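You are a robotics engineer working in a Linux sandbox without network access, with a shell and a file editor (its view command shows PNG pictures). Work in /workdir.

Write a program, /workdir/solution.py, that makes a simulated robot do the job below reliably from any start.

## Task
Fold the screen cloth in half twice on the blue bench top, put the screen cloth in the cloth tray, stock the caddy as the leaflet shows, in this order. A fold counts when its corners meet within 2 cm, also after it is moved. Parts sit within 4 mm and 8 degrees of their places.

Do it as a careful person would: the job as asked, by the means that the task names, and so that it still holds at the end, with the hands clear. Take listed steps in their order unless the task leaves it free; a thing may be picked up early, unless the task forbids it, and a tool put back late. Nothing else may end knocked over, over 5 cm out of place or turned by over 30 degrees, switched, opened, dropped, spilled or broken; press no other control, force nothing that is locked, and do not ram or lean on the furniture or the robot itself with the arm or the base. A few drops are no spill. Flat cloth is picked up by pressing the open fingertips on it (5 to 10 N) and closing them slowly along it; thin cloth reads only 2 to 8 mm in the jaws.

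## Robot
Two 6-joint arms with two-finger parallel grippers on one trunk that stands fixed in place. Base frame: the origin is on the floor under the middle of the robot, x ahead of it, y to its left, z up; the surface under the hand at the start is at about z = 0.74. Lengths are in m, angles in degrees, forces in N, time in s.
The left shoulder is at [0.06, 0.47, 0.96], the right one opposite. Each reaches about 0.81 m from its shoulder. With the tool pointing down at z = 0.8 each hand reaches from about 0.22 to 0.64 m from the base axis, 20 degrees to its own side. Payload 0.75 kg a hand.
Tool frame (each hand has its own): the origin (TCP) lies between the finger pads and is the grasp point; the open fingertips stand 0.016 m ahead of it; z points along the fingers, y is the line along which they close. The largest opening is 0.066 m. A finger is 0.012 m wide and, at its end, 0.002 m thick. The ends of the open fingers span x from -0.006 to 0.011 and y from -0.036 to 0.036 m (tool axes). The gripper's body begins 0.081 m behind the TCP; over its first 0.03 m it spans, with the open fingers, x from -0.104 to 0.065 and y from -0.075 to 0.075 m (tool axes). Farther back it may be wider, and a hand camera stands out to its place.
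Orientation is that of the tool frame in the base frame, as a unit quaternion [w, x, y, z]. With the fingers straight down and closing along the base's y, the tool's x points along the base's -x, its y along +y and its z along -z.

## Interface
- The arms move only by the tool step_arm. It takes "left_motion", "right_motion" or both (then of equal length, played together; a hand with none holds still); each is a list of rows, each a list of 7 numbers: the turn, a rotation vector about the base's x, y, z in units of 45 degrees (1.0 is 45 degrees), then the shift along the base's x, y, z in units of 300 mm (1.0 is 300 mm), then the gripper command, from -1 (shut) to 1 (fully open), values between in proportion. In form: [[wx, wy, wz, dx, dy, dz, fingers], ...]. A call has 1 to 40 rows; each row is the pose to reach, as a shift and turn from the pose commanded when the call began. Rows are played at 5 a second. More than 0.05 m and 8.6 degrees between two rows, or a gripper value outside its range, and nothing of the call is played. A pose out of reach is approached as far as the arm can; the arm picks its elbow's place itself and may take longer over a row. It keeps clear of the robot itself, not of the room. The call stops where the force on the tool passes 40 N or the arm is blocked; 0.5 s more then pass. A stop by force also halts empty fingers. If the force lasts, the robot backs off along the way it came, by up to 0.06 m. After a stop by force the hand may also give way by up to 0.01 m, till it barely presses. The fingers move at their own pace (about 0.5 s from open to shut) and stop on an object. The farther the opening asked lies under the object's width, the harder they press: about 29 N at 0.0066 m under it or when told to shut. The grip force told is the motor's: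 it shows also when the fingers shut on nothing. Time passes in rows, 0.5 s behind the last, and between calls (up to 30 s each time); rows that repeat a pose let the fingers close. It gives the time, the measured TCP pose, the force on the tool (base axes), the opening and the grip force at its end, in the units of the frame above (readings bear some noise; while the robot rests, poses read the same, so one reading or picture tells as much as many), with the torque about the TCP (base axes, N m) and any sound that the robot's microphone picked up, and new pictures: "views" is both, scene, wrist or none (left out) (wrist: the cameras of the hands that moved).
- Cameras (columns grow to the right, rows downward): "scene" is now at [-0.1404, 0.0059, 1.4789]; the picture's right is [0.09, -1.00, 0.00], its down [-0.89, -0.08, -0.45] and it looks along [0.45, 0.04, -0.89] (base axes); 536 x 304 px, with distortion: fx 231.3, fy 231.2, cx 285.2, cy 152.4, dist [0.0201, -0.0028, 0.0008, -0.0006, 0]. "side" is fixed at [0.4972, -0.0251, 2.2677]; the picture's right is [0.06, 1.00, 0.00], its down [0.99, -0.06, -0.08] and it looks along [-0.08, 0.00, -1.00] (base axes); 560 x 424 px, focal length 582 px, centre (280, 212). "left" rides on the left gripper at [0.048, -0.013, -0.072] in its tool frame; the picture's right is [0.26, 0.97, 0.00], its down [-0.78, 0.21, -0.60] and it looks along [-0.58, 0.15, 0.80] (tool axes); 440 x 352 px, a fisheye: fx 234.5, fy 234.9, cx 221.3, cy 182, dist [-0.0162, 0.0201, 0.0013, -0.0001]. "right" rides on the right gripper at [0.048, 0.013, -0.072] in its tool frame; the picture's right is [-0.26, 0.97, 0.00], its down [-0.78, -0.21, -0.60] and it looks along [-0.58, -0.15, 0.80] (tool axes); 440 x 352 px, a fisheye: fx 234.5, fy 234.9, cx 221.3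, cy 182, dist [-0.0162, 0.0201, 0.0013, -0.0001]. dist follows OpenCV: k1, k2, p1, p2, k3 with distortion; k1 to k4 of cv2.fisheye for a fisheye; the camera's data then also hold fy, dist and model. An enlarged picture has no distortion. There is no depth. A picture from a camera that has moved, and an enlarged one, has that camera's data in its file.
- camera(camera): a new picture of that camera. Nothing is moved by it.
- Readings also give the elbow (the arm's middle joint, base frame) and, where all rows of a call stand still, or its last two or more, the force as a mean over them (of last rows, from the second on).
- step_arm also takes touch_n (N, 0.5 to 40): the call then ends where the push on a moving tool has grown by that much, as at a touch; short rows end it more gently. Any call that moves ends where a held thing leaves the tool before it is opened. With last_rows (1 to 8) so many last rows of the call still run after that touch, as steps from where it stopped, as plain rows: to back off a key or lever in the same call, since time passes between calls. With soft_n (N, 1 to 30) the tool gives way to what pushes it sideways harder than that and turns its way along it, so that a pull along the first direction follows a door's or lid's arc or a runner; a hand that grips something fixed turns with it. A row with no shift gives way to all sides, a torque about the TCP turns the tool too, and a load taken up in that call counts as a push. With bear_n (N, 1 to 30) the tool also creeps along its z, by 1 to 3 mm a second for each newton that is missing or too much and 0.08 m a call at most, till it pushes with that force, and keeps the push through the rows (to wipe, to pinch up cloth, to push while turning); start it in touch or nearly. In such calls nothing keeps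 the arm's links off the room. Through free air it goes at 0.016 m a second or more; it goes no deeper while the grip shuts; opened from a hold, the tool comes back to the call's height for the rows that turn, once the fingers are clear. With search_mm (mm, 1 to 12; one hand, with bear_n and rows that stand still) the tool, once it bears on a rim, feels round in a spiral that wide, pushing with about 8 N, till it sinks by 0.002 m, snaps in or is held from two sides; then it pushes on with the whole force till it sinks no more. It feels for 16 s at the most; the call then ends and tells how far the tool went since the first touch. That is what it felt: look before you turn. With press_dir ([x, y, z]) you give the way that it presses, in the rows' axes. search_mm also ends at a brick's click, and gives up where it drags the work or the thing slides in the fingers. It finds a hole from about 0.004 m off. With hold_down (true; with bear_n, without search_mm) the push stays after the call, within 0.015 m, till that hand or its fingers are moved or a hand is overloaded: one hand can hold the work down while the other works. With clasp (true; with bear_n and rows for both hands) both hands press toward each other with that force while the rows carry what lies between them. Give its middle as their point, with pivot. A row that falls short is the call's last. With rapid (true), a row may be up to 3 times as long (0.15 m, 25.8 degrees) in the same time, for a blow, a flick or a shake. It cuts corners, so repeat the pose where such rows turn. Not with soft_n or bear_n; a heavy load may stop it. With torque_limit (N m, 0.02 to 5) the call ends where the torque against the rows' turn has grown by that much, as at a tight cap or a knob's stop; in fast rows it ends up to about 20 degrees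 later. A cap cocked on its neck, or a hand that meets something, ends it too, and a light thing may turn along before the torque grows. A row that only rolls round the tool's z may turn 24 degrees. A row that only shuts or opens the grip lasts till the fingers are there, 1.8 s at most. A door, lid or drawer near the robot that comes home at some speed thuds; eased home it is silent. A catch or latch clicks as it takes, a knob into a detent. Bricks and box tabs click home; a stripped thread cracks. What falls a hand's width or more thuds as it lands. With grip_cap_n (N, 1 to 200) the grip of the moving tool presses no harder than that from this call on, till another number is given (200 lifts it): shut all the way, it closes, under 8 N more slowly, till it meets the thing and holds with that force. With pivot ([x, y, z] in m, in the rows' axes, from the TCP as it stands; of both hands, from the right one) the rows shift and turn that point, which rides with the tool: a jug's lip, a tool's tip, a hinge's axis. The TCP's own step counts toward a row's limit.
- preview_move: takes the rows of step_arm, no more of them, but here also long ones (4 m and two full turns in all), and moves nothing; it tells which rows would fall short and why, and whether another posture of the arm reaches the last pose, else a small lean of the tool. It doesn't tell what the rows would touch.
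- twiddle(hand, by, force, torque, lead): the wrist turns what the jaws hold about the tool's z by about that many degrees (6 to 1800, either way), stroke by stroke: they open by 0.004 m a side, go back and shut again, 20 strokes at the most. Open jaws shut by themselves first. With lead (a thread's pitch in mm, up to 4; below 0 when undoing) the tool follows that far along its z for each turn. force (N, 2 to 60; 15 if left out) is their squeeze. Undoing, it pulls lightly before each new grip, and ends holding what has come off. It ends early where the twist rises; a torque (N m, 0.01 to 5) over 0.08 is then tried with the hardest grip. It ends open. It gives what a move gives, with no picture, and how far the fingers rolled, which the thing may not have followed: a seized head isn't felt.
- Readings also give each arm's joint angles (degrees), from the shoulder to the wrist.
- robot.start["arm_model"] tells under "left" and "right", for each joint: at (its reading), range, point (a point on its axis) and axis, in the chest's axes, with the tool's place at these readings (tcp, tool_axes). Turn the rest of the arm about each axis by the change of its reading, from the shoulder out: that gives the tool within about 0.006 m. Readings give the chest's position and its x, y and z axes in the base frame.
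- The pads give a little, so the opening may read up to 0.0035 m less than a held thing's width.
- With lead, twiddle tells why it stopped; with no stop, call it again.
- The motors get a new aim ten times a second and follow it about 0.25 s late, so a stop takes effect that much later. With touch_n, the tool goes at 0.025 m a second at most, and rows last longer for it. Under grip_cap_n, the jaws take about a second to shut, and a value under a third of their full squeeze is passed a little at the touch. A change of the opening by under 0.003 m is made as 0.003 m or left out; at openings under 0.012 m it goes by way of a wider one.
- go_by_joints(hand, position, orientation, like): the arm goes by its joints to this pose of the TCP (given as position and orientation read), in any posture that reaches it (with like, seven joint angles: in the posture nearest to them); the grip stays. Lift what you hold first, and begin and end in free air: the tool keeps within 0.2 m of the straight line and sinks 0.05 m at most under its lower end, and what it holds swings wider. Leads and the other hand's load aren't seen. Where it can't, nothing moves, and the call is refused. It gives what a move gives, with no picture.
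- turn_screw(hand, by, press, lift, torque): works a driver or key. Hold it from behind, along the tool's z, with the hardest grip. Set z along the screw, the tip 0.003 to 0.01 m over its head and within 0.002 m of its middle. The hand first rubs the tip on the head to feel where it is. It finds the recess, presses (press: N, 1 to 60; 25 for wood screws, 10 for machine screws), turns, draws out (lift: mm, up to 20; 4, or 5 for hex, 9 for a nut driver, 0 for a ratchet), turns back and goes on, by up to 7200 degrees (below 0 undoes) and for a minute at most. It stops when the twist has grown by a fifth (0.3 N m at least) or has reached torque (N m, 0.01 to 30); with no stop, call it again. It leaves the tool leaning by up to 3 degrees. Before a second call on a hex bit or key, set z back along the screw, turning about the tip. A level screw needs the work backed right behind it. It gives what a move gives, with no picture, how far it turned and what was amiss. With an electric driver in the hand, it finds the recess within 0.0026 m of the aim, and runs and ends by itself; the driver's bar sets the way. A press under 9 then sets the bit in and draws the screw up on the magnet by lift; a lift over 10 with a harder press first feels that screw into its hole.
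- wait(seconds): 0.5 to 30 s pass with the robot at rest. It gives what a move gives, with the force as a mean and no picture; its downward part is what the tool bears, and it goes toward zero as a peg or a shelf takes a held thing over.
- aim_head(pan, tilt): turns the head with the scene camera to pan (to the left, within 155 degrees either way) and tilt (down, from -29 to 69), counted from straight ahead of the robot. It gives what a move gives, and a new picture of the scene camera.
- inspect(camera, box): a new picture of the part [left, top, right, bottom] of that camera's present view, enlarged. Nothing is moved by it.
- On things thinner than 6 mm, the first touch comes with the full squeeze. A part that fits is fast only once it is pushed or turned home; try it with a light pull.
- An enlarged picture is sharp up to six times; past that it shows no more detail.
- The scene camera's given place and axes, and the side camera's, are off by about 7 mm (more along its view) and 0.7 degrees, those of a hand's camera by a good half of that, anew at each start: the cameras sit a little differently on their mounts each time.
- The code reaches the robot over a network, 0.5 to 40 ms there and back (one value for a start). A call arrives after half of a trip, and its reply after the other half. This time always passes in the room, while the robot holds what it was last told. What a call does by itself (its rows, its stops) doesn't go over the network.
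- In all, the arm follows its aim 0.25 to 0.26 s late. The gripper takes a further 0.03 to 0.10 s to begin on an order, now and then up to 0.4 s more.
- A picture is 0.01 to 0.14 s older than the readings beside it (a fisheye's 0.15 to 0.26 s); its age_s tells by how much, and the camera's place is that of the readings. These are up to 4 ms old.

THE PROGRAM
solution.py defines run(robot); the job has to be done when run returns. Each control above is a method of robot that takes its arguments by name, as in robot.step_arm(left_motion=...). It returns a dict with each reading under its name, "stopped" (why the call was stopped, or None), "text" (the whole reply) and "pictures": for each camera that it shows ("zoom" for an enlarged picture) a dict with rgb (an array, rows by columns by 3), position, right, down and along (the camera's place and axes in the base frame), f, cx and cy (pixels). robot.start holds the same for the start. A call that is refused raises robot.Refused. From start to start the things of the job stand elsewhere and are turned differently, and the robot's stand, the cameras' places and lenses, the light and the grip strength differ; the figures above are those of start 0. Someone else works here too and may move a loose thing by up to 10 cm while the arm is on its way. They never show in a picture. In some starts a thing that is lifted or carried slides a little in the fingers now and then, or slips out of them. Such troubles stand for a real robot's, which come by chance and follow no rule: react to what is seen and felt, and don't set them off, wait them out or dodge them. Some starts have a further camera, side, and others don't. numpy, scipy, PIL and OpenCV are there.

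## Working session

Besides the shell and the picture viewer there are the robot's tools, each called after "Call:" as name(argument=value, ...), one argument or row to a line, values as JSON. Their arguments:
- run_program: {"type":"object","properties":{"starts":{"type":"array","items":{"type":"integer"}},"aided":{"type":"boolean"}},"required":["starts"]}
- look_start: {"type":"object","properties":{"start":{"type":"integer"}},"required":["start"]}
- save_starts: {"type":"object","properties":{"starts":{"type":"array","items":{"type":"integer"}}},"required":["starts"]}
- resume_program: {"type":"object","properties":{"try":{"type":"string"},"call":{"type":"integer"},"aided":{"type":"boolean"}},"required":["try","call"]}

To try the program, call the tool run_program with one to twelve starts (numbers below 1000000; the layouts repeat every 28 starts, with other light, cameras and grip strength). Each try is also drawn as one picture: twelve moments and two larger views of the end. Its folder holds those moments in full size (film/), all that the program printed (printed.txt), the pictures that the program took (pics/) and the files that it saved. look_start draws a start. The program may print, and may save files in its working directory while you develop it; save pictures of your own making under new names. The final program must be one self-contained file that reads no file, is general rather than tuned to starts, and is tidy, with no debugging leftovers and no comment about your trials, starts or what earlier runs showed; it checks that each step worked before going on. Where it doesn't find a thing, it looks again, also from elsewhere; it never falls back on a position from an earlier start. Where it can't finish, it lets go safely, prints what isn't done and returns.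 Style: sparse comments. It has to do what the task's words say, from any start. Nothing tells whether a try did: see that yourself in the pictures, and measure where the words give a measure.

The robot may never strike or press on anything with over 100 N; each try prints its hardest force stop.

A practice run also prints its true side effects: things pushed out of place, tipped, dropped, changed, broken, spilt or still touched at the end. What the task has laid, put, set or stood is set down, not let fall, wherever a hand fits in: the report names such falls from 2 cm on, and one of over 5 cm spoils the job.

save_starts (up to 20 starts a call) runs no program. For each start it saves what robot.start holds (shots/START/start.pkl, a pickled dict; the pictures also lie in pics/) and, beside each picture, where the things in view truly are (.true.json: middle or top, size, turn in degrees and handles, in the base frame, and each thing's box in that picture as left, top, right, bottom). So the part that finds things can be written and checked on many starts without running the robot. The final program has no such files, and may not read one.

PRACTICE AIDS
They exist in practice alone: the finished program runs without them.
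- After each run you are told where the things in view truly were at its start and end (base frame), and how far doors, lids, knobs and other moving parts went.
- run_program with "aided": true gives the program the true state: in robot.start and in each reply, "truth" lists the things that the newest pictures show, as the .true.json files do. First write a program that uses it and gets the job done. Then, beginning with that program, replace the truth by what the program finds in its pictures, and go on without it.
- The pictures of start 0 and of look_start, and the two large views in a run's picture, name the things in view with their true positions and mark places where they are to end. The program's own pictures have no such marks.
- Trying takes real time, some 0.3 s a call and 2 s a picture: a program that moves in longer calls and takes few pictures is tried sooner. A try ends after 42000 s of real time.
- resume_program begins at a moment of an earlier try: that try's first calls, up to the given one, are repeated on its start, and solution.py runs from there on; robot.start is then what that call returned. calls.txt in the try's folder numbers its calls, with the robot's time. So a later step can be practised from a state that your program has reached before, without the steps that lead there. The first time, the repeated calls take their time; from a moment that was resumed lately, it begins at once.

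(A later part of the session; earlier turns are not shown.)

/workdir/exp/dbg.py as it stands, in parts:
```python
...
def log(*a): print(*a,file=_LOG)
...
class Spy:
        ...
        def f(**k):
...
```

```bash
cd /workdir && cat src/d_bench.py src/e_parts.py src/g_run.py
```

```text
PARK = {"left": np.array([0.35, 0.52, 1.04, 0, 0, 0]), "right": np.array([0.32, -0.6, 1.04, 0, 0, 0])}
LOOKOUTS = np.array([[0.27, -0.3, 1.0, 0, -5, 0], [0.33, -0.52, 1.0, 60, 0, 0], [0.36, -0.1, 1.0, -70, 0, 0]])
RIGHT_SIDE = np.array([[0.17, -0.66], [0.74, 0.14]])
LEFT_SIDE = np.array([[0.17, 0.05], [0.72, 0.74]])
TRAY_SIDE, TRAY_TOP = 0.22, BENCH + 0.025


class Frame:
    """Plane axes: u at an angle from the base's x, v to its left."""

    def __init__(self, origin, angle):
        self.origin, self.angle = np.array(origin[:2], float), angle
        self.u = toward(angle)
        self.v = left_of(self.u)

    def xy(self, s, t=0.0):
        return self.origin + np.multiply.outer(s, self.u) + np.multiply.outer(t, self.v)

    def local(self, xy):
        return spun(np.asarray(xy)[..., :2] - self.origin, -self.angle)


def between(a, b, share):
    return Frame(a.origin + (b.origin - a.origin) * share, a.angle + (b.angle - a.angle) * share)


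def area(low, high, z=BENCH):
    return block([*low, z], [*high, z], 9)


def around(xy, half):
    return area(xy - half, xy + half)


def go(rig, paths, gaps=None, **options):
    if not rig.move(paths, gaps, **options):
        raise Failed("an arm was held up on its way")


def park(rig, *hands):
    paths = {}
    for hand in hands:
        pose = rig.pose(hand)
        paths[hand] = [raised(pose, max(0, BENCH + 0.21 - pose[2])), PARK[hand]]
    go(rig, paths, pace=0.04)


def find_tray(view, step=0.002):
    pale = sum(likeness(view, shade) for shade in ("white", "grey")) + yellow(view.rgb)
    plan, _ = plan_view(pale.astype(np.float32), view, *LEFT_SIDE, TRAY_TOP - 0.008, step)
    for outline in cv2.findContours(grown(grown(plan > 0.3, 2), -2).astype(np.uint8), cv2.RETR_EXTERNAL, cv2.CHAIN_APPROX_SIMPLE)[0]:
        middle, sides, angle = cv2.minAreaRect(outline)
        if (np.abs(np.array(sides) * step - TRAY_SIDE - 0.012) < 0.022).all() and cv2.contourArea(outline) > 0.88 * np.prod(sides):
            return Frame(LEFT_SIDE[0] + np.array(middle[::-1]) * step, (45 - angle) % 90 - 45)
    return None


def find_edge(view):
    """From which x on the bench top is seen."""
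    plan, xy = plan_view(likeness(view, "bench"), view, (0.17, LEFT_SIDE[0, 1]), (0.4, 0.55), BENCH, 0.002)
    return xy[((plan > 0.2).mean(1) > 0.3).argmax(), 0, 0]


def caddy_at(place):
    return Solid(place[:2], CADDY_TOP, (0.24, 0.125), angle=place[2])


class Backdrop:
    """The large things at the back of the bench, which lean away from their outline in a scene picture."""

    def __init__(self, view):
        free = likeness(view, "bench") + yellow(view.rgb)
        plan, xy = plan_view(free.astype(np.float32), view, (0.56, -0.2), (0.8, 0.2), BENCH, 0.004)
        self.outline = cKDTree(np.vstack([xy[grown(grown(plan < 0.1, -8), 8)], [9, 9]]))

    def distance(self, points):
        return self.outline.query(points[..., :2], distance_upper_bound=0.1)[0] + 0.5 * (points[..., 2] - BENCH) - 0.006


class Bench:
    """Where the things were last seen; parts holds the feet of those that stand on the bench."""

    def __init__(self, rig):
        self.rig, self.parts, self.seated, self.caddy, self.tray, self.edge = rig, {}, [], None, None, None
        self.caddy_drawn = False

    def hole(self, part):
        return at(self.caddy[:2] + spun(part.hole, self.caddy[2]), HOLE_FLOOR)

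    def solids(self, but=()):
        tray = Solid(self.tray.origin, TRAY_TOP, (TRAY_SIDE, TRAY_SIDE), angle=self.tray.angle)
        feet = [(part, foot) for part, foot in self.parts.items() if part not in but] + [(part, self.hole(part)) for part in self.seated]
        return [TRUNK, caddy_at(self.caddy), tray] + [solid for part, foot in feet for solid in part.solids(foot)]

    def see_tray(self):
        for pan in (0, 25):
            self.rig.aim_head(pan, 50)
            view = self.rig.zoom(area(*LEFT_SIDE))
            self.tray, self.edge = find_tray(view), find_edge(view)
            note("tray", self, view)
            if self.tray is not None:
                return self.rig.aim_head(0, 50)
        raise Failed("the cloth tray is not to be seen")

    def survey(self, held=None):
        """Finds the caddy and the standing parts, from more sides as long as one is missing."""
        park(self.rig, "right")
        self.rig.aim_head(0, 50)
        views, wanted = [self.rig.zoom(area(*RIGHT_SIDE, BENCH + 0.04))], [part for part in PARTS if part not in self.seated + [held]]
        for pose in LOOKOUTS:
            go(self.rig, {"right": pose}, rest=2, pace=0.04)
            views.append(self.rig.wrist("right"))
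            self.caddy, sure = find_caddy(views, *RIGHT_SIDE)
            found = {part: find_standing(part, views, *RIGHT_SIDE, self.solids(PARTS)) for part in wanted}
            self.parts = {part: foot for part, (foot, evidence) in found.items() if evidence > 0.4}
            note("parts", self, sure, found, views)
            if sure > 0.1 - 0.008 * len(self.seated) and len(self.parts) == len(wanted):
                return

    def is_disturbed(self, view):
        """Whether a hand camera sees a standing part away from its place."""
        found = [(find_standing(part, [view], foot[:2] - 0.11, foot[:2] + 0.11, self.solids([part])), foot) for part, foot in self.parts.items()]
        note("others", " ".join("%.2f/%.0f" % (sure, 1000 * norm(now - foot)) for (now, sure), foot in found))
        return any(sure > 0.6 and norm(now - foot) > 0.03 for (now, sure), foot in found)


def see_cloth(rig):
    """An enlarged picture of the cloth."""
    for pan in (0, 20, -20):
        rig.aim_head(pan, 50)
        whole = rig.scene()
        plan, xy = plan_view(yellow(whole.rgb).astype(np.float32), whole, (0.17, -0.4), (0.8, 0.5), BENCH, 0.005)
        points = xy[largest(plan > 0.5)]
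        if len(points) > 400:
            return rig.zoom(area(points.min(0) - 0.04, points.max(0) + 0.04))
    raise Failed("the screen cloth is not to be seen")


def corners_in(rig, view):
    """The spread cloth's corners: far left, near left, near right, far right."""
    corners = quad_corners(*rim_on_bench(rig.calibration.place(view), *cloth_rim(view)))
    if corners is None:
        raise Failed("the screen cloth does not lie spread out")
    return corners


def has_moved(rig, before, now):
    """Whether the cloth's rim, as far as it is seen now, has left its place."""
    (known, known_normals), (points, normals) = (rim_on_bench(rig.calibration.place(view), *cloth_rim(view)) for view in (before, now))
    return len(points) > 40 and np.mean(cKDTree(np.c_[known, 0.02 * known_normals]).query(np.c_[points, 0.02 * normals])[0] > 0.008) > 0.3


def calibrate(rig, hand, side):
    """Ties a hand to the scene camera by looking at the cloth from four sides."""
    arm = rig.arms[hand]
    for _ in range(3):
        scene, views = see_cloth(rig), []
        middle = corners_in(rig, scene).mean(0)
        for back, aside, z, twist, tilt, roll in ((0.01, 0.19, 0.92, -10, 0, 0), (0.12, 0.16, 0.99, -25, 10, 8),
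                                                  (0.13, 0.1, 0.91, 30, 0, -8), (0.19, -0.04, 0.96, -15, 12, 0)):
            out = np.array([max(0.27, middle[0] - back), middle[1] + side * aside]) - arm.shoulder[:2]
            xy = arm.shoulder[:2] + unit(out) * min(norm(out), 0.55)
            go(rig, {hand: np.r_[xy, z, bearing(middle - xy) + side * twist, tilt, side * roll]}, rest=2, pace=0.04)
            views.append(rig.wrist(hand))
        park(rig, hand)
        tips = find_tips(views)
        if tips is not None and not has_moved(rig, scene, rig.zoom(around(middle, 0.25))):
            rig.calibration.add_tips(views[-1], *tips)
            if sum(match_rim(rig, view, scene) for view in views) >= 3:
                return
    raise Failed(f"the {hand} hand's camera does not agree with the head's")


TRAVEL = BENCH + 0.148
GRIP = 20
PAD_GIVE = 0.0048
TILTS, HEADINGS = np.meshgrid(np.arange(-15, 46, 5.0), np.arange(-160, 161, 10.0), indexing="ij")


def holding(part, foot, heading, tilt):
    return np.r_[foot + UP * part.hold - axes([0, 0, 0, heading, tilt, 0])[:, 0] * PAD_X, heading, tilt, 0]


def postures(bench, part, foot, play):
    """For each tilt, the best pose for holding a standing part, and its merit: its clearance, less tolls."""
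    arm = bench.rig.arms["right"]
    angles = np.c_[arm.outward(foot) + HEADINGS.ravel(), -TILTS.ravel()]
    R = Rotation.from_euler("ZY", angles, degrees=True).as_matrix() * [-1, 1, -1]
    tcp = foot + UP * part.hold - R[..., 0] * PAD_X
    points = tcp[:, None] + hand_points("right", part.opening(play)) @ R.transpose(0, 2, 1)
    room = np.full(len(R), 0.012)
    for solid in bench.solids([part]) + [Solid((0, 0), BENCH, (9, 9)), Solid(arm.shoulder, 1.1, radius=0.1)]:
        if solid.distance(at(foot, BENCH)) < 0.16:
            room = np.minimum(room, solid.distance(points).min(1))
    toll = np.zeros(len(R))
    for lift in (0, 0.11):
        wrist = tcp + UP * lift - R[..., 2] * arm.hand_length - arm.shoulder
        out = unit(wrist[:, :2])
        droop = np.arctan2(wrist[:, 2], norm(wrist[:, :2])) - np.arccos(np.minimum(norm(wrist) / 0.605, 1))
        forward = (R[:, :2, 2] * out).sum(1)
        straight, bent_up = forward * np.cos(droop) + R[:, 2, 2] * np.sin(droop), R[:, 2, 2] * np.cos(droop) - forward * np.sin(droop)
        toll = np.max([toll, norm(wrist) - Arm.REACH + 0.004, 0.17 - norm(wrist[:, :2]), 0.3 * (straight - 0.94), 0.1 * (bent_up + 0.1)], axis=0)
    merit = (room - 2 * toll).reshape(TILTS.shape) - 3e-6 * TILTS ** 2 - 1.2e-7 * HEADINGS ** 2
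    return [holding(part, foot, arm.outward(foot) + HEADINGS[0, k], tilt) for k, tilt in zip(merit.argmax(1), TILTS[:, 0])], merit.max(1)


def travel(rig, goal, height, gaps=None):
    """Leads the right hand straight up to a height, and along it till it is over a pose."""
    go(rig, {"right": [raised(pose, max(0, height - pose[2])) for pose in (rig.pose("right"), goal)]}, gaps, rest=2)


def release(rig, gap):
    rig.grip({"right": gap}, rows=2, rest=1, grip_cap_n=200)
    pose = rig.pose("right")
    go(rig, {"right": raised(pose, max(0.005, TRAVEL - pose[2]))}, pace=0.015, rest=2)


def free_spot(bench, part, near, needed=None):
    """A place to stand a part, near a point and clear of the needed points."""
    spots = block([max(bench.edge + 0.04, 0.27), -0.56, BENCH], [0.58, -0.05, BENCH], 0.015)
    room = [solid.distance(spots) for solid in bench.solids([part])] + [np.full(len(spots), 0.07)]
    if needed is not None:
        room.append(cKDTree(needed[needed[:, 2] < BENCH + part.height + 0.02, :2]).query(spots[:, :2])[0] - 0.01)
    return spots[(np.min(room, axis=0) - 0.03 * norm(spots - near)).argmax()]


class Errand:
    """Taking a part somewhere with the right hand; once it is held, foot and axis place it in the tool's frame."""

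    def __init__(self, bench, part):
        self.rig, self.bench, self.part = bench.rig, bench, part
        self.foot = self.axis = self.row = None
        self.rows_tried, self.suspicious = [], True

    def holds(self):
        return self.foot is not None and self.rig.gap("right") > 0.6 * self.part.opening(0)

    def look(self):
        if not self.holds():
            raise Failed(f"the {self.part.name} slipped out of the hand")
        return self.rig.wrist("right")

    def pick(self, goal):
        rig, part = self.rig, self.part
        if part not in self.bench.parts:
            raise Failed(f"the {part.name} is not to be seen standing")
        near = self.bench.parts[part]
        (poses, here), (_, there) = postures(self.bench, part, near, 0.018), postures(self.bench, part, goal, 0.008)
        tried = sum(0.005 * (np.abs(np.arange(len(here)) - row) < 2) for row in self.rows_tried)
        self.row = (np.minimum(here, there) + 0.3 * (here + there) - tried).argmax()
        self.rows_tried.append(self.row)
        pose = poses[self.row]
        note("---", part.name, pose[3:5], here[self.row] * 1000, there[self.row] * 1000)
        travel(rig, pose, TRAVEL, {"right": part.opening(0.018)})
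        view = rig.wrist("right")
        starts = [find_standing(part, [view], near[:2] - 0.02, near[:2] + 0.02)[0], *near + at(block([-0.005] * 2 + [0], [0.005] * 2 + [0], 0.005), 0)]
        foot, share = max((fit_standing(part, view, start) for start in starts), key=lambda fit: fit[1])
        foot = at(foot, BENCH)
        note("stand", part, (foot - near) * 1000, share, part.evidence([view], foot))
        if share < 0.15 or part.evidence([view], foot) < 0.35:
            raise Failed(f"the {part.name} does not stay in its place")
        if self.suspicious and self.bench.is_disturbed(view):
            self.suspicious = False
            raise Failed(f"the things round the {part.name} do not stay in place")
        pose = holding(part, foot, *pose[3:5])
        go(rig, {"right": [raised(pose, TRAVEL - pose[2] - 0.008), pose]}, pace=0.014)
        foot, share = fit_standing(part, rig.wrist("right"), foot)
        pose = holding(part, foot, *pose[3:5])
        note("down", part, (pose - rig.pose("right"))[:3] * 1000, share)
        if share < 0.2:
            raise Failed(f"the {part.name} is not between the fingers")
        if norm(pose[:3] - rig.pose("right")[:3]) > 0.002:
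            go(rig, {"right": pose}, pace=0.004)
        pose = rig.pose("right")
        self.foot, self.axis = (foot - pose[:3]) @ axes(pose) * [1, 0, 1], unit(axes(pose)[2] * [1, 0, 1])
        rig.grip({"right": 0.0}, rows=3, rest=2, grip_cap_n=GRIP)
        note("gap", rig.gap("right") * 1000, rig.reading["right_grip_force"])
        del self.bench.parts[part]

    def seen(self, view, slide=0.0, swing=0.0, above=-1.0):
        """The held part's foot and axis by its edges, and the share of them found; the search may begin slid and swung."""
        p, R = view.tool
        axis = turn([0, np.radians(swing), 0]) @ self.axis
        foot = self.foot + self.axis * self.part.hold - axis * (self.part.hold + slide)
        width = self.part.width(self.part.hold)
        squeezed = R * [1, (view.gap + 0.001) / width if view.gap < width - PAD_GIVE else 1, 1] @ R.T
        foot, axis, share = fit_part(self.part, view, p + R @ foot, R @ axis, R.T * [[0.002], [0.001], [0.0015]],
                                     R.T[:2] * np.radians([[1.0], [2.0]]), (0.004, 0.002, 0.0012), above, squeezed)
        return (foot - p) @ R, axis @ R, share

    def has_slid(self, view):
        foot = self.seen(view, above=0.02)[0]
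        note("slid", self.part, (foot - self.foot) * 1000)
        return norm(foot - self.foot) > 0.003

    def bring(self, goal):
        """Carries the part over a point and sees how it sits in the hand; gives the pose to leave it in, and the picture."""
        poses, merits = postures(self.bench, self.part, goal, 0.008)
        if merits[self.row] < -0.006:
            raise Failed(f"there is no room to leave the {self.part.name}")
        travel(self.rig, poses[self.row], BENCH + 0.125 + self.part.hold)
        view = self.look()
        fits = [self.seen(view, slide, swing) for slide in (0, 0.005, 0.01) for swing in (0, -6, 6)]
        best = max(fits, key=lambda fit: fit[2] + 0.1 * (fit is fits[0]))
        note("held", self.part, (best[0] - self.foot) * 1000, np.degrees(view.tool[1] @ best[1])[:2], " ".join("%.0f" % (100 * f[2]) for f in fits))
        self.foot, self.axis, _ = best
        return poses[self.row], view

    def upright(self, foot, like):
        """The pose, near another, in which the held part stands upright on a point."""
        R = axes(like)
        lean = np.cross(R @ self.axis, UP)
        R = turn(lean * np.clip(2 - np.radians(3) / (norm(lean) + 1e-9), 0, 1)) @ R
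        return pose_of(foot - R @ self.foot, R)

    def see_hole(self, view, reaches):
        """The middle of the part's ring; None if the caddy is not in its place."""
        holes, shares = fit_caddy(view, self.bench.caddy, reaches)
        note("rings", shares * 100)
        if np.sort(shares)[-2] < 0.2 and shares[PARTS.index(self.part)] < 0.45:
            return None
        angle, shift = rigid_fit(np.array([part.hole for part in PARTS]), holes[:, :2])
        self.bench.caddy = np.r_[shift, angle]
        return holes[PARTS.index(self.part)]

    def enter(self, hole, like):
        """Lines the part up and lowers it into its hole; False if something was amiss."""
        rig = self.rig
        go(rig, {"right": [self.upright(hole + UP * height, like) for height in (max(0.03, rig.pose("right")[2] - like[2] - 0.045), 0.01)]}, pace=0.015)
        for height in (0.007, 0.006, None):
            view = self.look()
            hole = self.see_hole(view, (0.004, 0.002, 0.0015))
            if hole is None or self.has_slid(view):
                return False
            off = view.tool[0] + view.tool[1] @ self.foot - hole
            note("over", self.part, off * 1000)
            if norm(off[:2]) < 0.001 or height is None:
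                break
            go(rig, {"right": self.upright(hole + UP * height, like)}, pace=0.015)
        for depth, short, pace in ((0.006, 0.0025, 0.004), (0.0225, 0.0065, 0.006)):
            pose = self.upright(hole - UP * depth, like)
            arrived = rig.move({"right": pose}, pace=pace) and rig.pose("right")[2] < pose[2] + short
            note("in", self.part, (rig.pose("right") - pose)[:3] * 1000, rig.reading["right_force"])
            if not arrived or depth < 0.01 and self.has_slid(self.look()):
                return False
        return True

    def insert(self):
        rig, bench, part = self.rig, self.bench, self.part
        self.pick(bench.hole(part))
        for _ in range(5):
            like, view = self.bring(bench.hole(part))
            hole = self.see_hole(view, (0.008, 0.004, 0.002, 0.0015))
            if hole is None:
                bench.survey(part)
            elif self.enter(hole, like):
                self.foot = None
                release(rig, part.opening(0.008))
                view = rig.wrist("right")
                self.see_hole(view, (0.004, 0.002, 0.0015))
                note("left", part, part.evidence([view], bench.hole(part)))
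                if part.evidence([view], bench.hole(part)) < 0.18:
                    raise Failed(f"the {part.name} does not sit in its hole")
                return bench.seated.append(part)
        raise Failed(f"the {part.name} does not go into its hole")

    def set_down(self, spot):
        pose = self.upright(spot, self.bring(spot)[0])
        go(self.rig, {"right": [raised(pose, 0.03), raised(pose, 0.006)]}, pace=0.015)
        self.rig.press({"right": pose}, 3)
        self.foot, self.bench.parts[self.part] = None, spot
        release(self.rig, self.part.opening(0.012))

    def set_aside(self, needed):
        spot = free_spot(self.bench, self.part, self.bench.parts.get(self.part, PARK["right"][:3]), needed)
        self.pick(spot)
        self.set_down(spot)

    def persist(self, work, *details):
        """Does the work; where it goes wrong, the hand is freed and it begins again with a new look."""
        for last in (False, False, False, True):
            try:
                return work(self, *details)
            except Failed as trouble:
                note("trouble", self.part, trouble)
                if self.holds():
                    self.set_down(free_spot(self.bench, self.part, self.rig.pose("right")[:3]))
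                self.foot = None
                release(self.rig, self.part.opening(0.018))
                if last:
                    raise trouble
                self.bench.survey()


def let_go(rig):
    """Lowers what the hands still hold till it rests, opens them and takes them away."""
    for hand in HANDS:
        if rig.arms[hand].order < 0.005 < 5 * rig.gap(hand):
            pose = rig.pose(hand)
            rig.move({hand: raised(pose, min(0, BENCH + 0.03 - pose[2]))}, pace=0.005, touch_n=8)
    rig.grip({hand: max(0.03, min(FULL_GAP, rig.gap(hand) + 0.01)) for hand in HANDS}, rows=3, rest=1, grip_cap_n=200)
    for hand in HANDS:
        pose = rig.pose(hand)
        rig.move({hand: [raised(pose, max(0, BENCH + 0.21 - pose[2])), PARK[hand]]})


def do_cloth(rig, bench, undone):
    line, span, frame = take_cloth(rig, bench)
    lay_strip(rig, line, span, frame)
    corner = fold_strip(rig, frame)
    note("cloth", frame, "f2")
    flatten(rig, frame, 0.0, corner - [0.007, 0.004], 0.018)
    corner, overhang, _ = even_up(rig, frame, 0.0, corner)
    note("save", "packet", bench, frame, corner, overhang)
    undone.pop(0)
    frame = lay_in_tray(rig, bench, frame, corner)
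    note("save", "tray", bench, frame)
    even_up(rig, frame, TRAY_FLOOR, np.array([0.074, 0.068]), 0.6 * overhang)
    park(rig, "left")
    undone.pop(0)


def run(robot):
    rig = Rig(robot)
    bench = Bench(rig)
    undone = ["folding the cloth", "putting it in the tray"] + ["stocking the " + part.name for part in PARTS]
    try:
        park(rig, *HANDS)
        for hand, side in (("right", -1), ("left", 1)):
            calibrate(rig, hand, side)
        bench.see_tray()
        bench.survey()
        park(rig, "right")
        do_cloth(rig, bench, undone)
        bench.survey()
        for part in PARTS:
            Errand(bench, part).persist(Errand.insert)
            undone.pop(0)
        park(rig, "right")
    except (Failed, robot.Refused) as trouble:
        note("FAILED", trouble)
        print(f"Stopped: {trouble}. Not done: {', '.join(undone)}.")
        let_go(rig)
```

```bash
cd /workdir && cat exp/dbg.py exp/h1.py; cat tools/tab.py
```

```text
import os,time,pickle
np.set_printoptions(precision=4,suppress=True,linewidth=200)
_LOG=open('log.txt','w',buffering=1)
def log(*a): print(*a,file=_LOG)
START=int(os.getcwd().split('start')[-1].split('_')[0]); K=START//28
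class Spy:
    def __init__(s,rb): s.rb=rb; s.start=rb.start; s.Refused=rb.Refused; s.T={t['name']:t for t in rb.start.get('truth',[])}; s.T0=dict(s.T); s.n=0
    def __getattr__(s,n):
        def f(**k):
            r=getattr(s.rb,n)(**k); s.n+=1
            for t in r.get('truth',[]) or []:
                o=s.T.get(t['name']); key='centre' if 'centre' in t else 'top'
                if o and key in t and t['name']!='screen cloth' and abs(o[key][2]-t[key][2])<0.002 and abs(t[key][2]-s.T0.get(t['name'],o)[key][2])<0.002 and np.hypot(*(np.array(o[key])-t[key])[:2])>0.008: log('MOVED call',s.n,t['name'],o[key],t[key])
                if o and t['name']=='screen cloth' and min(o['lies_open'],t['lies_open'])>0.95 and np.hypot(*(np.array(o[key])-t[key])[:2])>0.008: log('MOVED call',s.n,t['name'],o[key],t[key])
                s.T[t['name']]=t
            if r.get('stopped'): log('STOP call',s.n,r['stopped'])
            elif n=='step_arm' and any(w in r['text'] for w in('short','reach','could not','limit')): log('SHORT call',s.n,[l[max(0,max(l.find(w) for w in('short','reach','limit'))-100):][:200] for l in r['text'].split('\n') if any(w in l for w in('short','reach','could not','limit'))][0][-200:])
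            return r
        return f
def st(rig,tag,*hs):
    for h in hs or HANDS: log(tag,'#',rig.robot.n,h,rig.pose(h).round(3),'gap',rig.gap(h),'F',rig.reading[h+'_force'],rig.reading[h+'_grip_force'])
def tc(rig): return np.array(rig.robot.T['screen cloth']['own_corners'])

RIG=[None]; KEEP={}; NK=[0]
def keep(tag,v,**k):
    cv2.imwrite('s_%s.png'%tag,v.rgb[...,::-1].astype(np.uint8)); d=dict(v.__dict__); d['rgb']=v.rgb.astype(np.uint8); d['likeness']={}
    pickle.dump(dict(view=d,truth=dict(RIG[0].robot.T),**k),open('k_%s.pkl'%tag,'wb'))
_w=Rig.wrist; _z=Rig.zoom
def _wr(self,h,box=None):
    v=_w(self,h,box); keep('%03d%s'%(self.robot.n,h[0]),v); return v
def _zo(self,p):
    v=_z(self,p); keep('%03dz'%self.robot.n,v); return v
Rig.wrist=_wr; Rig.zoom=_zo
mm=lambda a:' '.join('(%s)'%' '.join('%.0f'%(1000*v) for v in r) for r in a)
SC=[None]
def world(rig):
    """truth -> calibrated frame, by the spread cloth"""
    v,T=SC[0]; C=corners_in(rig,v); C=np.array([C[norm(C-t).argmin()] for t in T]); ang,sh=rigid_fit(T,C)
    return lambda xy: spun(np.array(xy)[...,:2],ang)+sh
_sc=see_cloth
def see_cloth(rig):
    v=_sc(rig)
    if rig.robot.T['screen cloth']['lies_open']>0.95 or SC[0] is None: SC[0]=v,tc(rig)[:,:2]
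    return v
def fmt(a): return ' '.join('%.1f'%x if isinstance(x,float) else str(np.round(x,1)) if isinstance(x,np.ndarray) else str(x) for x in a)
def true_off(rig,p):
    t=rig.robot.T[p.name]; C=rig.robot.T['cleaning caddy']; return 'true %s z%.0f t%d'%(((t['centre'][:2]-spun(p.hole,C['yaw'])-C['centre'][:2])*1000).round(1),(t['foot_top_z'][0]-CADDY_TOP)*1000,t['tilt'])
def note(tag,*a):
    rig=RIG[0]; T=rig.robot.T; n='#%d'%rig.robot.n
    if tag=='tray': t=a[0].tray; log('N tray',n,t and ((t.origin-world(rig)(T['cloth tray inside']['top']))*1000).round(),a[0].edge)
    elif tag=='parts':
        to=world(rig); log('N parts',n,'caddy %.2f'%a[1],((a[0].caddy[:2]-to(T['cleaning caddy']['centre']))*1000).round(),' '.join('%.2f/%.0f'%(e,1000*norm(xy[:2]-to(T[p.name]['centre']))) for p,(xy,e) in a[2].items()))
    elif tag=='cloth':
        f=a[0]; rig.zoom(around(f.xy(0.0),0.2)); t=T['screen cloth']; Q=tc(rig)[[3,0,1,2]]; L=np.c_[f.local(world(rig)(Q)),Q[:,2]-0.741]
        ex=[(np.array([np.nan if y is None else y for y in x])*1000) if isinstance(x,(list,np.ndarray)) else x for x in a[2:]]
        if a[1] in('f1','take','far'): txt=mm([L[1]-L[0],L[2]-L[3]])+' c3,c2 '+mm(L[[0,3],:2])
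        else: txt=mm(L[1:]-L[0])+' max %.0f top %.0f c3 '%(1000*norm(Q[:,None]-Q).max(),t['top_z']*1000-740)+mm(L[:1])
        log('C',a[1],n,txt,fmt(ex))
    elif tag=='hang':
        f=a[0]; rig.zoom(around(f.xy(0.0),0.2)); Q=tc(rig)[[3,0,1,2]]; log('N hang',n,mm(np.c_[f.local(world(rig)(Q)),Q[:,2]-0.741]))
    elif tag=='save': save(*a)
    elif tag=='look': rig.wrist(a[0])
    elif tag=='FAILED': log('FAILED',n,*a)
    elif a and isinstance(a[0],Part): log('P',tag,n,fmt([('%.2f'%x if isinstance(x,float) else x) for x in a[1:]]),true_off(rig,a[0]) if tag in('over','left','trouble','slid','held') else '')
    else: log('N',tag,n,fmt(a))
_run=run
BN=[None]; _bi=Bench.__init__
def _binit(self,rig): _bi(self,rig); BN[0]=self
Bench.__init__=_binit
_ri=Rig.__init__
def _init(self,robot): _ri(self,robot); RIG[0]=self
Rig.__init__=_init
def run(robot):
    _run(Spy(robot)); rig=RIG[0]; rig.aim_head(0,50); rig.zoom(area((0.2,-0.6),(0.7,0.6))); T=rig.robot.T; Q=tc(rig); tr=T['cloth tray inside']['top']
    log('R cloth max %.0f xy %.0f off %s'%(1000*norm(Q[:,None]-Q).max(),1000*norm((Q[:,None]-Q)[...,:2]).max(),mm([np.array(T['screen cloth']['centre'])-tr])),'| parts',*['ok' if norm(T[p.name]['centre'][:2]-spun(p.hole,T['cleaning caddy']['yaw'])-T['cleaning caddy']['centre'][:2])<0.004 and T[p.name]['tilt']<8 and abs(T[p.name]['foot_top_z'][0]-0.745)<0.003 else true_off(rig,p) for p in PARTS])
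def plain(o):
    if isinstance(o,Part): return ('Part',o.name)
    if isinstance(o,(View,Frame,Arm)): return (type(o).__name__,{k:({} if k=='likeness' else v) for k,v in o.__dict__.items()})
    return ('raw',o)
def unplain(o):
    if o[0]=='Part': return [p for p in PARTS if p.name==o[1]][0]
    if o[0]=='raw': return o[1]
    x=globals()[o[0]].__new__(globals()[o[0]]); x.__dict__.update(o[1]); return x
def save(tag,b,*more):
    rig=RIG[0]; b=b or BN[0]; rig.grip({'left':rig.arms['left'].order}); log('SAVE',tag,rig.robot.n)
    pickle.dump(dict(x=rig.calibration.x,arms={h:plain(a) for h,a in rig.arms.items()},whole=plain(rig.whole),head=rig.head,reading={k:v for k,v in rig.reading.items() if k!='pictures'},T=rig.robot.T,sc=(plain(SC[0][0]),SC[0][1]),
      parts={p.name:f for p,f in b.parts.items()},seated=[p.name for p in b.seated],caddy=b.caddy,tray=plain(b.tray),edge=b.edge,more=[plain(m) for m in more]),open('state_%s.pkl'%tag,'wb'))
def restore(robot,tag):
    import glob
    d=pickle.load(open(sorted(glob.glob('/workdir/runs/%s_start%d/state_%s.pkl'%(globals().get('FROM','*'),START,tag)))[0],'rb')); rig=RIG[0]=Rig.__new__(Rig); rig.robot=Spy(robot); rig.robot.T=d['T']
    rig.arms={h:unplain(a) for h,a in d['arms'].items()}; rig.calibration=Calibration(rig.arms); rig.calibration.x=d['x']; rig.calibration.solve(0); rig.whole=unplain(d['whole']); rig.head=d['head']; rig.reading=d['reading']; SC[0]=unplain(d['sc'][0]),d['sc'][1]
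    b=Bench(rig); P={p.name:p for p in PARTS}; b.parts={P[n]:f for n,f in d['parts'].items()}; b.seated=[P[n] for n in d['seated']]; b.caddy=d['caddy']; b.tray=unplain(d['tray']); b.edge=d['edge']
    return rig,b,*[unplain(m) for m in d['more']]
import sys,glob,re
for r in sys.argv[1:]:
  for d in sorted(glob.glob(f'/workdir/runs/{r}_*')):
    L=open(d+'/log.txt').read().split('\n'); g=lambda p:[l for l in L if l.startswith(p)]
    num=lambda l:[float(x) for x in re.findall(r'-?\d+\.?\d*',re.sub(r'#\d+|c3|c2|^. f\d','',l))]
    try:
        p=num(g('N pinch')[-1]); t=num(g('C take')[-1]); f=num(g('C far')[-1]); f2=num(g('C f2')[-1]); la=num(g('N laid')[-1]); s=num(g('C seen')[0]); f1=num(g('C f1')[0])
        print(d[-3:],'pin %.1f %.1f'%(p[0]*1e3,p[1]*1e3),'laid %.1f'%(la[1]*1e3),'back %2.0f'%t[-1],'gap %.1f'%t[-2],'f1 c0 %3.0f %3.0f c1 %3.0f %3.0f'%(f1[0],f1[1],f1[3],f1[4]),'| c0 %3.0f %3.0f'%(t[0],t[1]),'far-c3 %3.0f %3.0f'%(f[-2]-f[6],f[-1]-f[7]),'| seen c0 %3.0f %3.0f c1 %3.0f %3.0f c2 %3.0f %3.0f %3.0f'%(s[0],s[1],s[3],s[4],s[6],s[7],s[8]),len(g('N cling')))
    except Exception as e: print(d[-3:],e)
```

```bash
cd /workdir && for d in runs/173_* runs/184_* runs/185_* runs/190_*; do awk -v d=$d '/^N down/{p=1; s=d" "$0; k=0} p&&/^STOP/{s=s" | STOP "$3; k=1} /^N pinch/{if(p&&k)print s" | "$0; p=0}' $d/log.txt; done | sed 's/runs\///; s/  */ /g' | cut -c1-190; sed -n '40,62p' runs/190_start410/calls.txt | cut -c1-150
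```

```text
173_start369 N down #63 [-0.8 0.1] [-0.9 -0.4] | STOP 65 | N pinch #72 [0.0022, 0.0024] [-2. -1.1] [-0.7 -0.9] -0.0 1.5
173_start374 N down #43 [ 0.4 -0.2] [-0.2 0.5] | STOP 44 | N pinch #52 [0.0023, 0.0023] [ 0.5 -1.5] [-0. 0.5] 13.5 2.1
184_start380 N down #45 [ 0.4 -0. ] [-1.5 -0.9] | STOP 48 | N pinch #49 [0.0023, 0.0023] [-0.4 0.5] [-1.3 -1.5] -0.0 1.5
184_start387 N down #61 [1.1 1.1] [0.5 1.1] | STOP 62 | N pinch #72 [0.0024, 0.0024] [ 0.4 -0.3] [1. 0.4] 9.0 1.8
185_start388 N down #43 [ 1.4 -0.2] [0.9 0.6] | STOP 44 | N pinch #53 [0.0025, 0.0024] [ 0.7 -0.6] [ 1.4 -1.2] 6.0 3.6
185_start392 N down #59 [ 2. -1.] [-0.6 -0.3] | STOP 61 | N pinch #69 [0.0025, 0.0025] [ 1.4 -1.7] [ 0.5 -1.6] -0.0 1.4
185_start393 N down #45 [ 1.5 -0.1] [-0.2 1.7] | STOP 47 | N pinch #55 [0.0022, 0.0025] [ 0.6 -1.4] [0.3 0.9] 3.0 0.8
190_start405 N down #45 [ 2.3 -0.9] [ 0.4 -3. ] | STOP 52 | N pinch #53 [0.0025, 0.0024] [ 1. -1.4] [ 2.6 -5. ] 30.0 4.7
190_start410 N down #61 [1.1 0.2] [ 2.7 -2.6] | STOP 62 | N pinch #72 [0.0024, 0.0065] [ 0.4 -0.9] [ 5.9 -6.8] 22.5 5.7
190_start412 N down #43 [ 0.8 -0.7] [-1.3 0.6] | STOP 44 | N pinch #53 [0.0024, 0.0024] [-0.6 -0.2] [-1.5 0.6] -0.0 -0.4
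40 65.3 s step_arm
41 69.0 s step_arm
42 69.0 s camera
43 72.2 s step_arm
44 72.9 s step_arm
45 74.3 s step_arm
46 76.6 s step_arm
47 80.3 s step_arm
48 80.3 s camera
49 80.3 s inspect
50 89.4 s step_arm
51 89.4 s inspect
52 89.4 s camera
53 89.7 s camera
54 92.8 s step_arm
55 92.8 s inspect
56 94.3 s step_arm
57 95.0 s step_arm
58 95.8 s step_arm
59 96.5 s step_arm
60 97.2 s step_arm
61 97.9 s step_arm
62 99.5 s step_arm
```

```bash
cd /workdir && cat > /tmp/p.py <<'E'
import glob,re,numpy as np
R=[]
for d in sorted(glob.glob('runs/173_*')+glob.glob('runs/18[45]_*')+glob.glob('runs/190_*')):
    L=open(d+'/log.txt').read().split('\n')
    num=lambda l:[float(x) for x in re.findall(r'-?\d+\.?\d*',re.sub(r'#\d+|c3|c2|^. f\d','',l))]
    try:
        dn=num([l for l in L if l.startswith('N down')][0]); p=num([l for l in L if l.startswith('N pinch')][0]); f=num([l for l in L if l.startswith('C f1')][0])
        R.append([int(d[-3:]),p[6],*dn[2:4],*p[4:6],p[7],p[1]*1e3,f[3],f[4],*p[2:4],f[0],f[1]])
    except Exception as e: pass
R=np.array(R); R=R[np.argsort(np.abs(R[:,1]))]
np.set_printoptions(linewidth=200,suppress=True,precision=1)
print('start tilt | down s t | pinch s t z gap | c1u c1v | left s t | c0u c0v')
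print(R[np.abs(R[:,1])>5]); print(R[np.abs(R[:,1])<=5].mean(0),R[np.abs(R[:,1])<=5].std(0))
E
python3 /tmp/p.py
```

```text
start tilt | down s t | pinch s t z gap | c1u c1v | left s t | c0u c0v
[[390.    6.    0.3   0.9   1.1  -0.7   3.8   2.5   2.    2.    1.5  -2.3   3.    8. ]
 [388.    6.    0.9   0.6   1.4  -1.2   3.6   2.4   1.    3.    0.7  -0.6   2.    6. ]
 [406.    7.5  -0.2   1.9   1.8   1.5   2.3   2.4   5.    9.    0.6  -0.3   6.    8. ]
 [378.    7.5  -1.7  -0.4  -1.2  -1.7   0.9   2.4   4.    6.    0.1   0.3   4.    5. ]
 [370.    9.    0.4   1.3   2.2   2.4   1.5   2.5   3.    5.    0.4   0.5   4.    8. ]
 [387.    9.    0.5   1.1   1.    0.4   1.8   2.4   1.    2.    0.4  -0.3   4.    9. ]
 [400.    9.   -0.    0.4   0.5  -0.8   2.6   2.6   3.    9.    1.   -0.8   4.    9. ]
 [398.   10.5  -0.1   1.    2.1   2.6   1.7   2.5   3.    6.    0.3   0.1   4.    9. ]
 [372.   10.5  -0.4  -0.1   0.6  -4.1   3.6   2.4   3.    3.    0.7  -1.3   4.    3. ]
 [402.   13.5  -0.3   0.7   2.3   0.6   2.6   2.3   3.    4.    0.4  -1.3   6.    6. ]
 [374.   13.5  -0.2   0.5  -0.    0.5   2.1   2.3   1.    5.    0.5  -1.5   4.    7. ]
 [368.   19.5   1.2  -1.3   4.   -1.7   4.3   2.6   1.    3.    1.   -0.5   3.    8. ]
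 [375.   19.5  -0.6   0.3   0.6  -2.    3.    2.5   1.    2.    0.1  -0.5   2.    7. ]
 [403.   19.5  -0.8  -0.3  -0.2  -1.6   2.8   2.3   3.    7.    1.3   0.3   3.    8. ]
 [396.   19.5   0.1  -1.    0.2  -2.8   3.3   2.7   1.    3.   -1.3   1.2   3.    5. ]
 [382.   22.5   2.8  -1.7   5.3  -1.8   5.    2.6   2.    2.    1.1  -0.5   2.   10. ]
 [410.   22.5   2.7  -2.6   5.9  -6.8   5.7   6.5  17.   45.    0.4  -0.9  20.    7. ]
 [377.   30.   -0.1  -3.5   1.1  -4.    4.9   2.5   1.    2.    1.5  -0.5   2.    9. ]
 [405.   30.    0.4  -3.    2.6  -5.    4.7   2.4   4.    3.    1.   -1.4   5.    2. ]
 [385.   31.5   2.6  -0.8   5.5   0.3   3.    2.5   1.    3.    0.4  -1.5   2.   10. ]]
[387.8   0.4  -1.2  -0.4  -0.6  -0.7   1.5   2.6   3.6   4.2   0.1  -0.7   3.9   6.2] [15.1  1.   0.6  0.8  0.8  0.9  0.8  0.6  3.4  2.8  1.   0.9  1.1  2.2]
```

```bash
cd /workdir && cat tools/ost.py; for d in runs/19[345]_*; do echo $d; ls $d | grep -c k_; grep -E '^(1b|1c|2b|2c)' $d/log.txt; done
```

```text
"""offline: load(run,start,tag) -> namespace g, rig, bench, more"""
import glob,os,types,sys
def load(run,start,tag='strip',extra=''):
    os.makedirs('/tmp/o_start%d'%start,exist_ok=True); os.chdir('/tmp/o_start%d'%start)
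    src=''.join(open(f).read() for f in sorted(glob.glob('/workdir/src/[a-g]_*.py'))+['/workdir/exp/dbg.py','/workdir/exp/h1.py'])+extra
    g={'__name__':'x'}; exec(compile(src,'sol','exec'),g); g['FROM']=run
    r=g['restore'](types.SimpleNamespace(start={},Refused=Exception),tag); os.chdir('/workdir')
    return (types.SimpleNamespace(**g),g)+tuple(r)
runs/193_start409
24
1b (3 9 1) (-2 1 19) (150 57) (-125 64 1) rear -126.3 gap 11.2 z 7.4
1c (2 9 1) (22 -2 42) (150 57) (-143 67 0) rear -120.3 gap 11.2 z 28.0
2b (-3 15 -1) (-1 0 5) (150 57) (-119 64 3) rear -119.3 gap 4.3 z 7.1
2c (-5 19 -1) (-1 -1 6) (147 60) (-116 63 26) rear -116.4 gap 4.3 z 30.2
runs/194_start387
24
1b (2 9 1) (-2 4 14) (142 59) (-132 60 0) rear -134.5 gap 11.1 z 6.0
1c (2 9 1) (23 2 38) (142 59) (-152 62 0) rear -129.5 gap 11.1 z 29.0
2b (-2 11 1) (-0 4 4) (140 61) (-129 59 2) rear -129.9 gap 5.1 z 7.3
2c (-4 16 -1) (-0 3 3) (140 61) (-123 60 25) rear -123.7 gap 5.1 z 29.6
runs/195_start394
24
1b (3 6 1) (-1 3 14) (150 57) (-124 62 0) rear -124.9 gap 10.2 z 7.1
1c (2 6 1) (22 0 37) (150 57) (-143 63 0) rear -120.8 gap 9.8 z 29.0
2b (-0 6 1) (-0 3 5) (150 58) (-121 61 2) rear -120.9 gap 5.0 z 7.5
2c (-0 6 1) (-0 3 5) (149 58) (-118 61 24) rear -118.0 gap 4.9 z 29.4
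```

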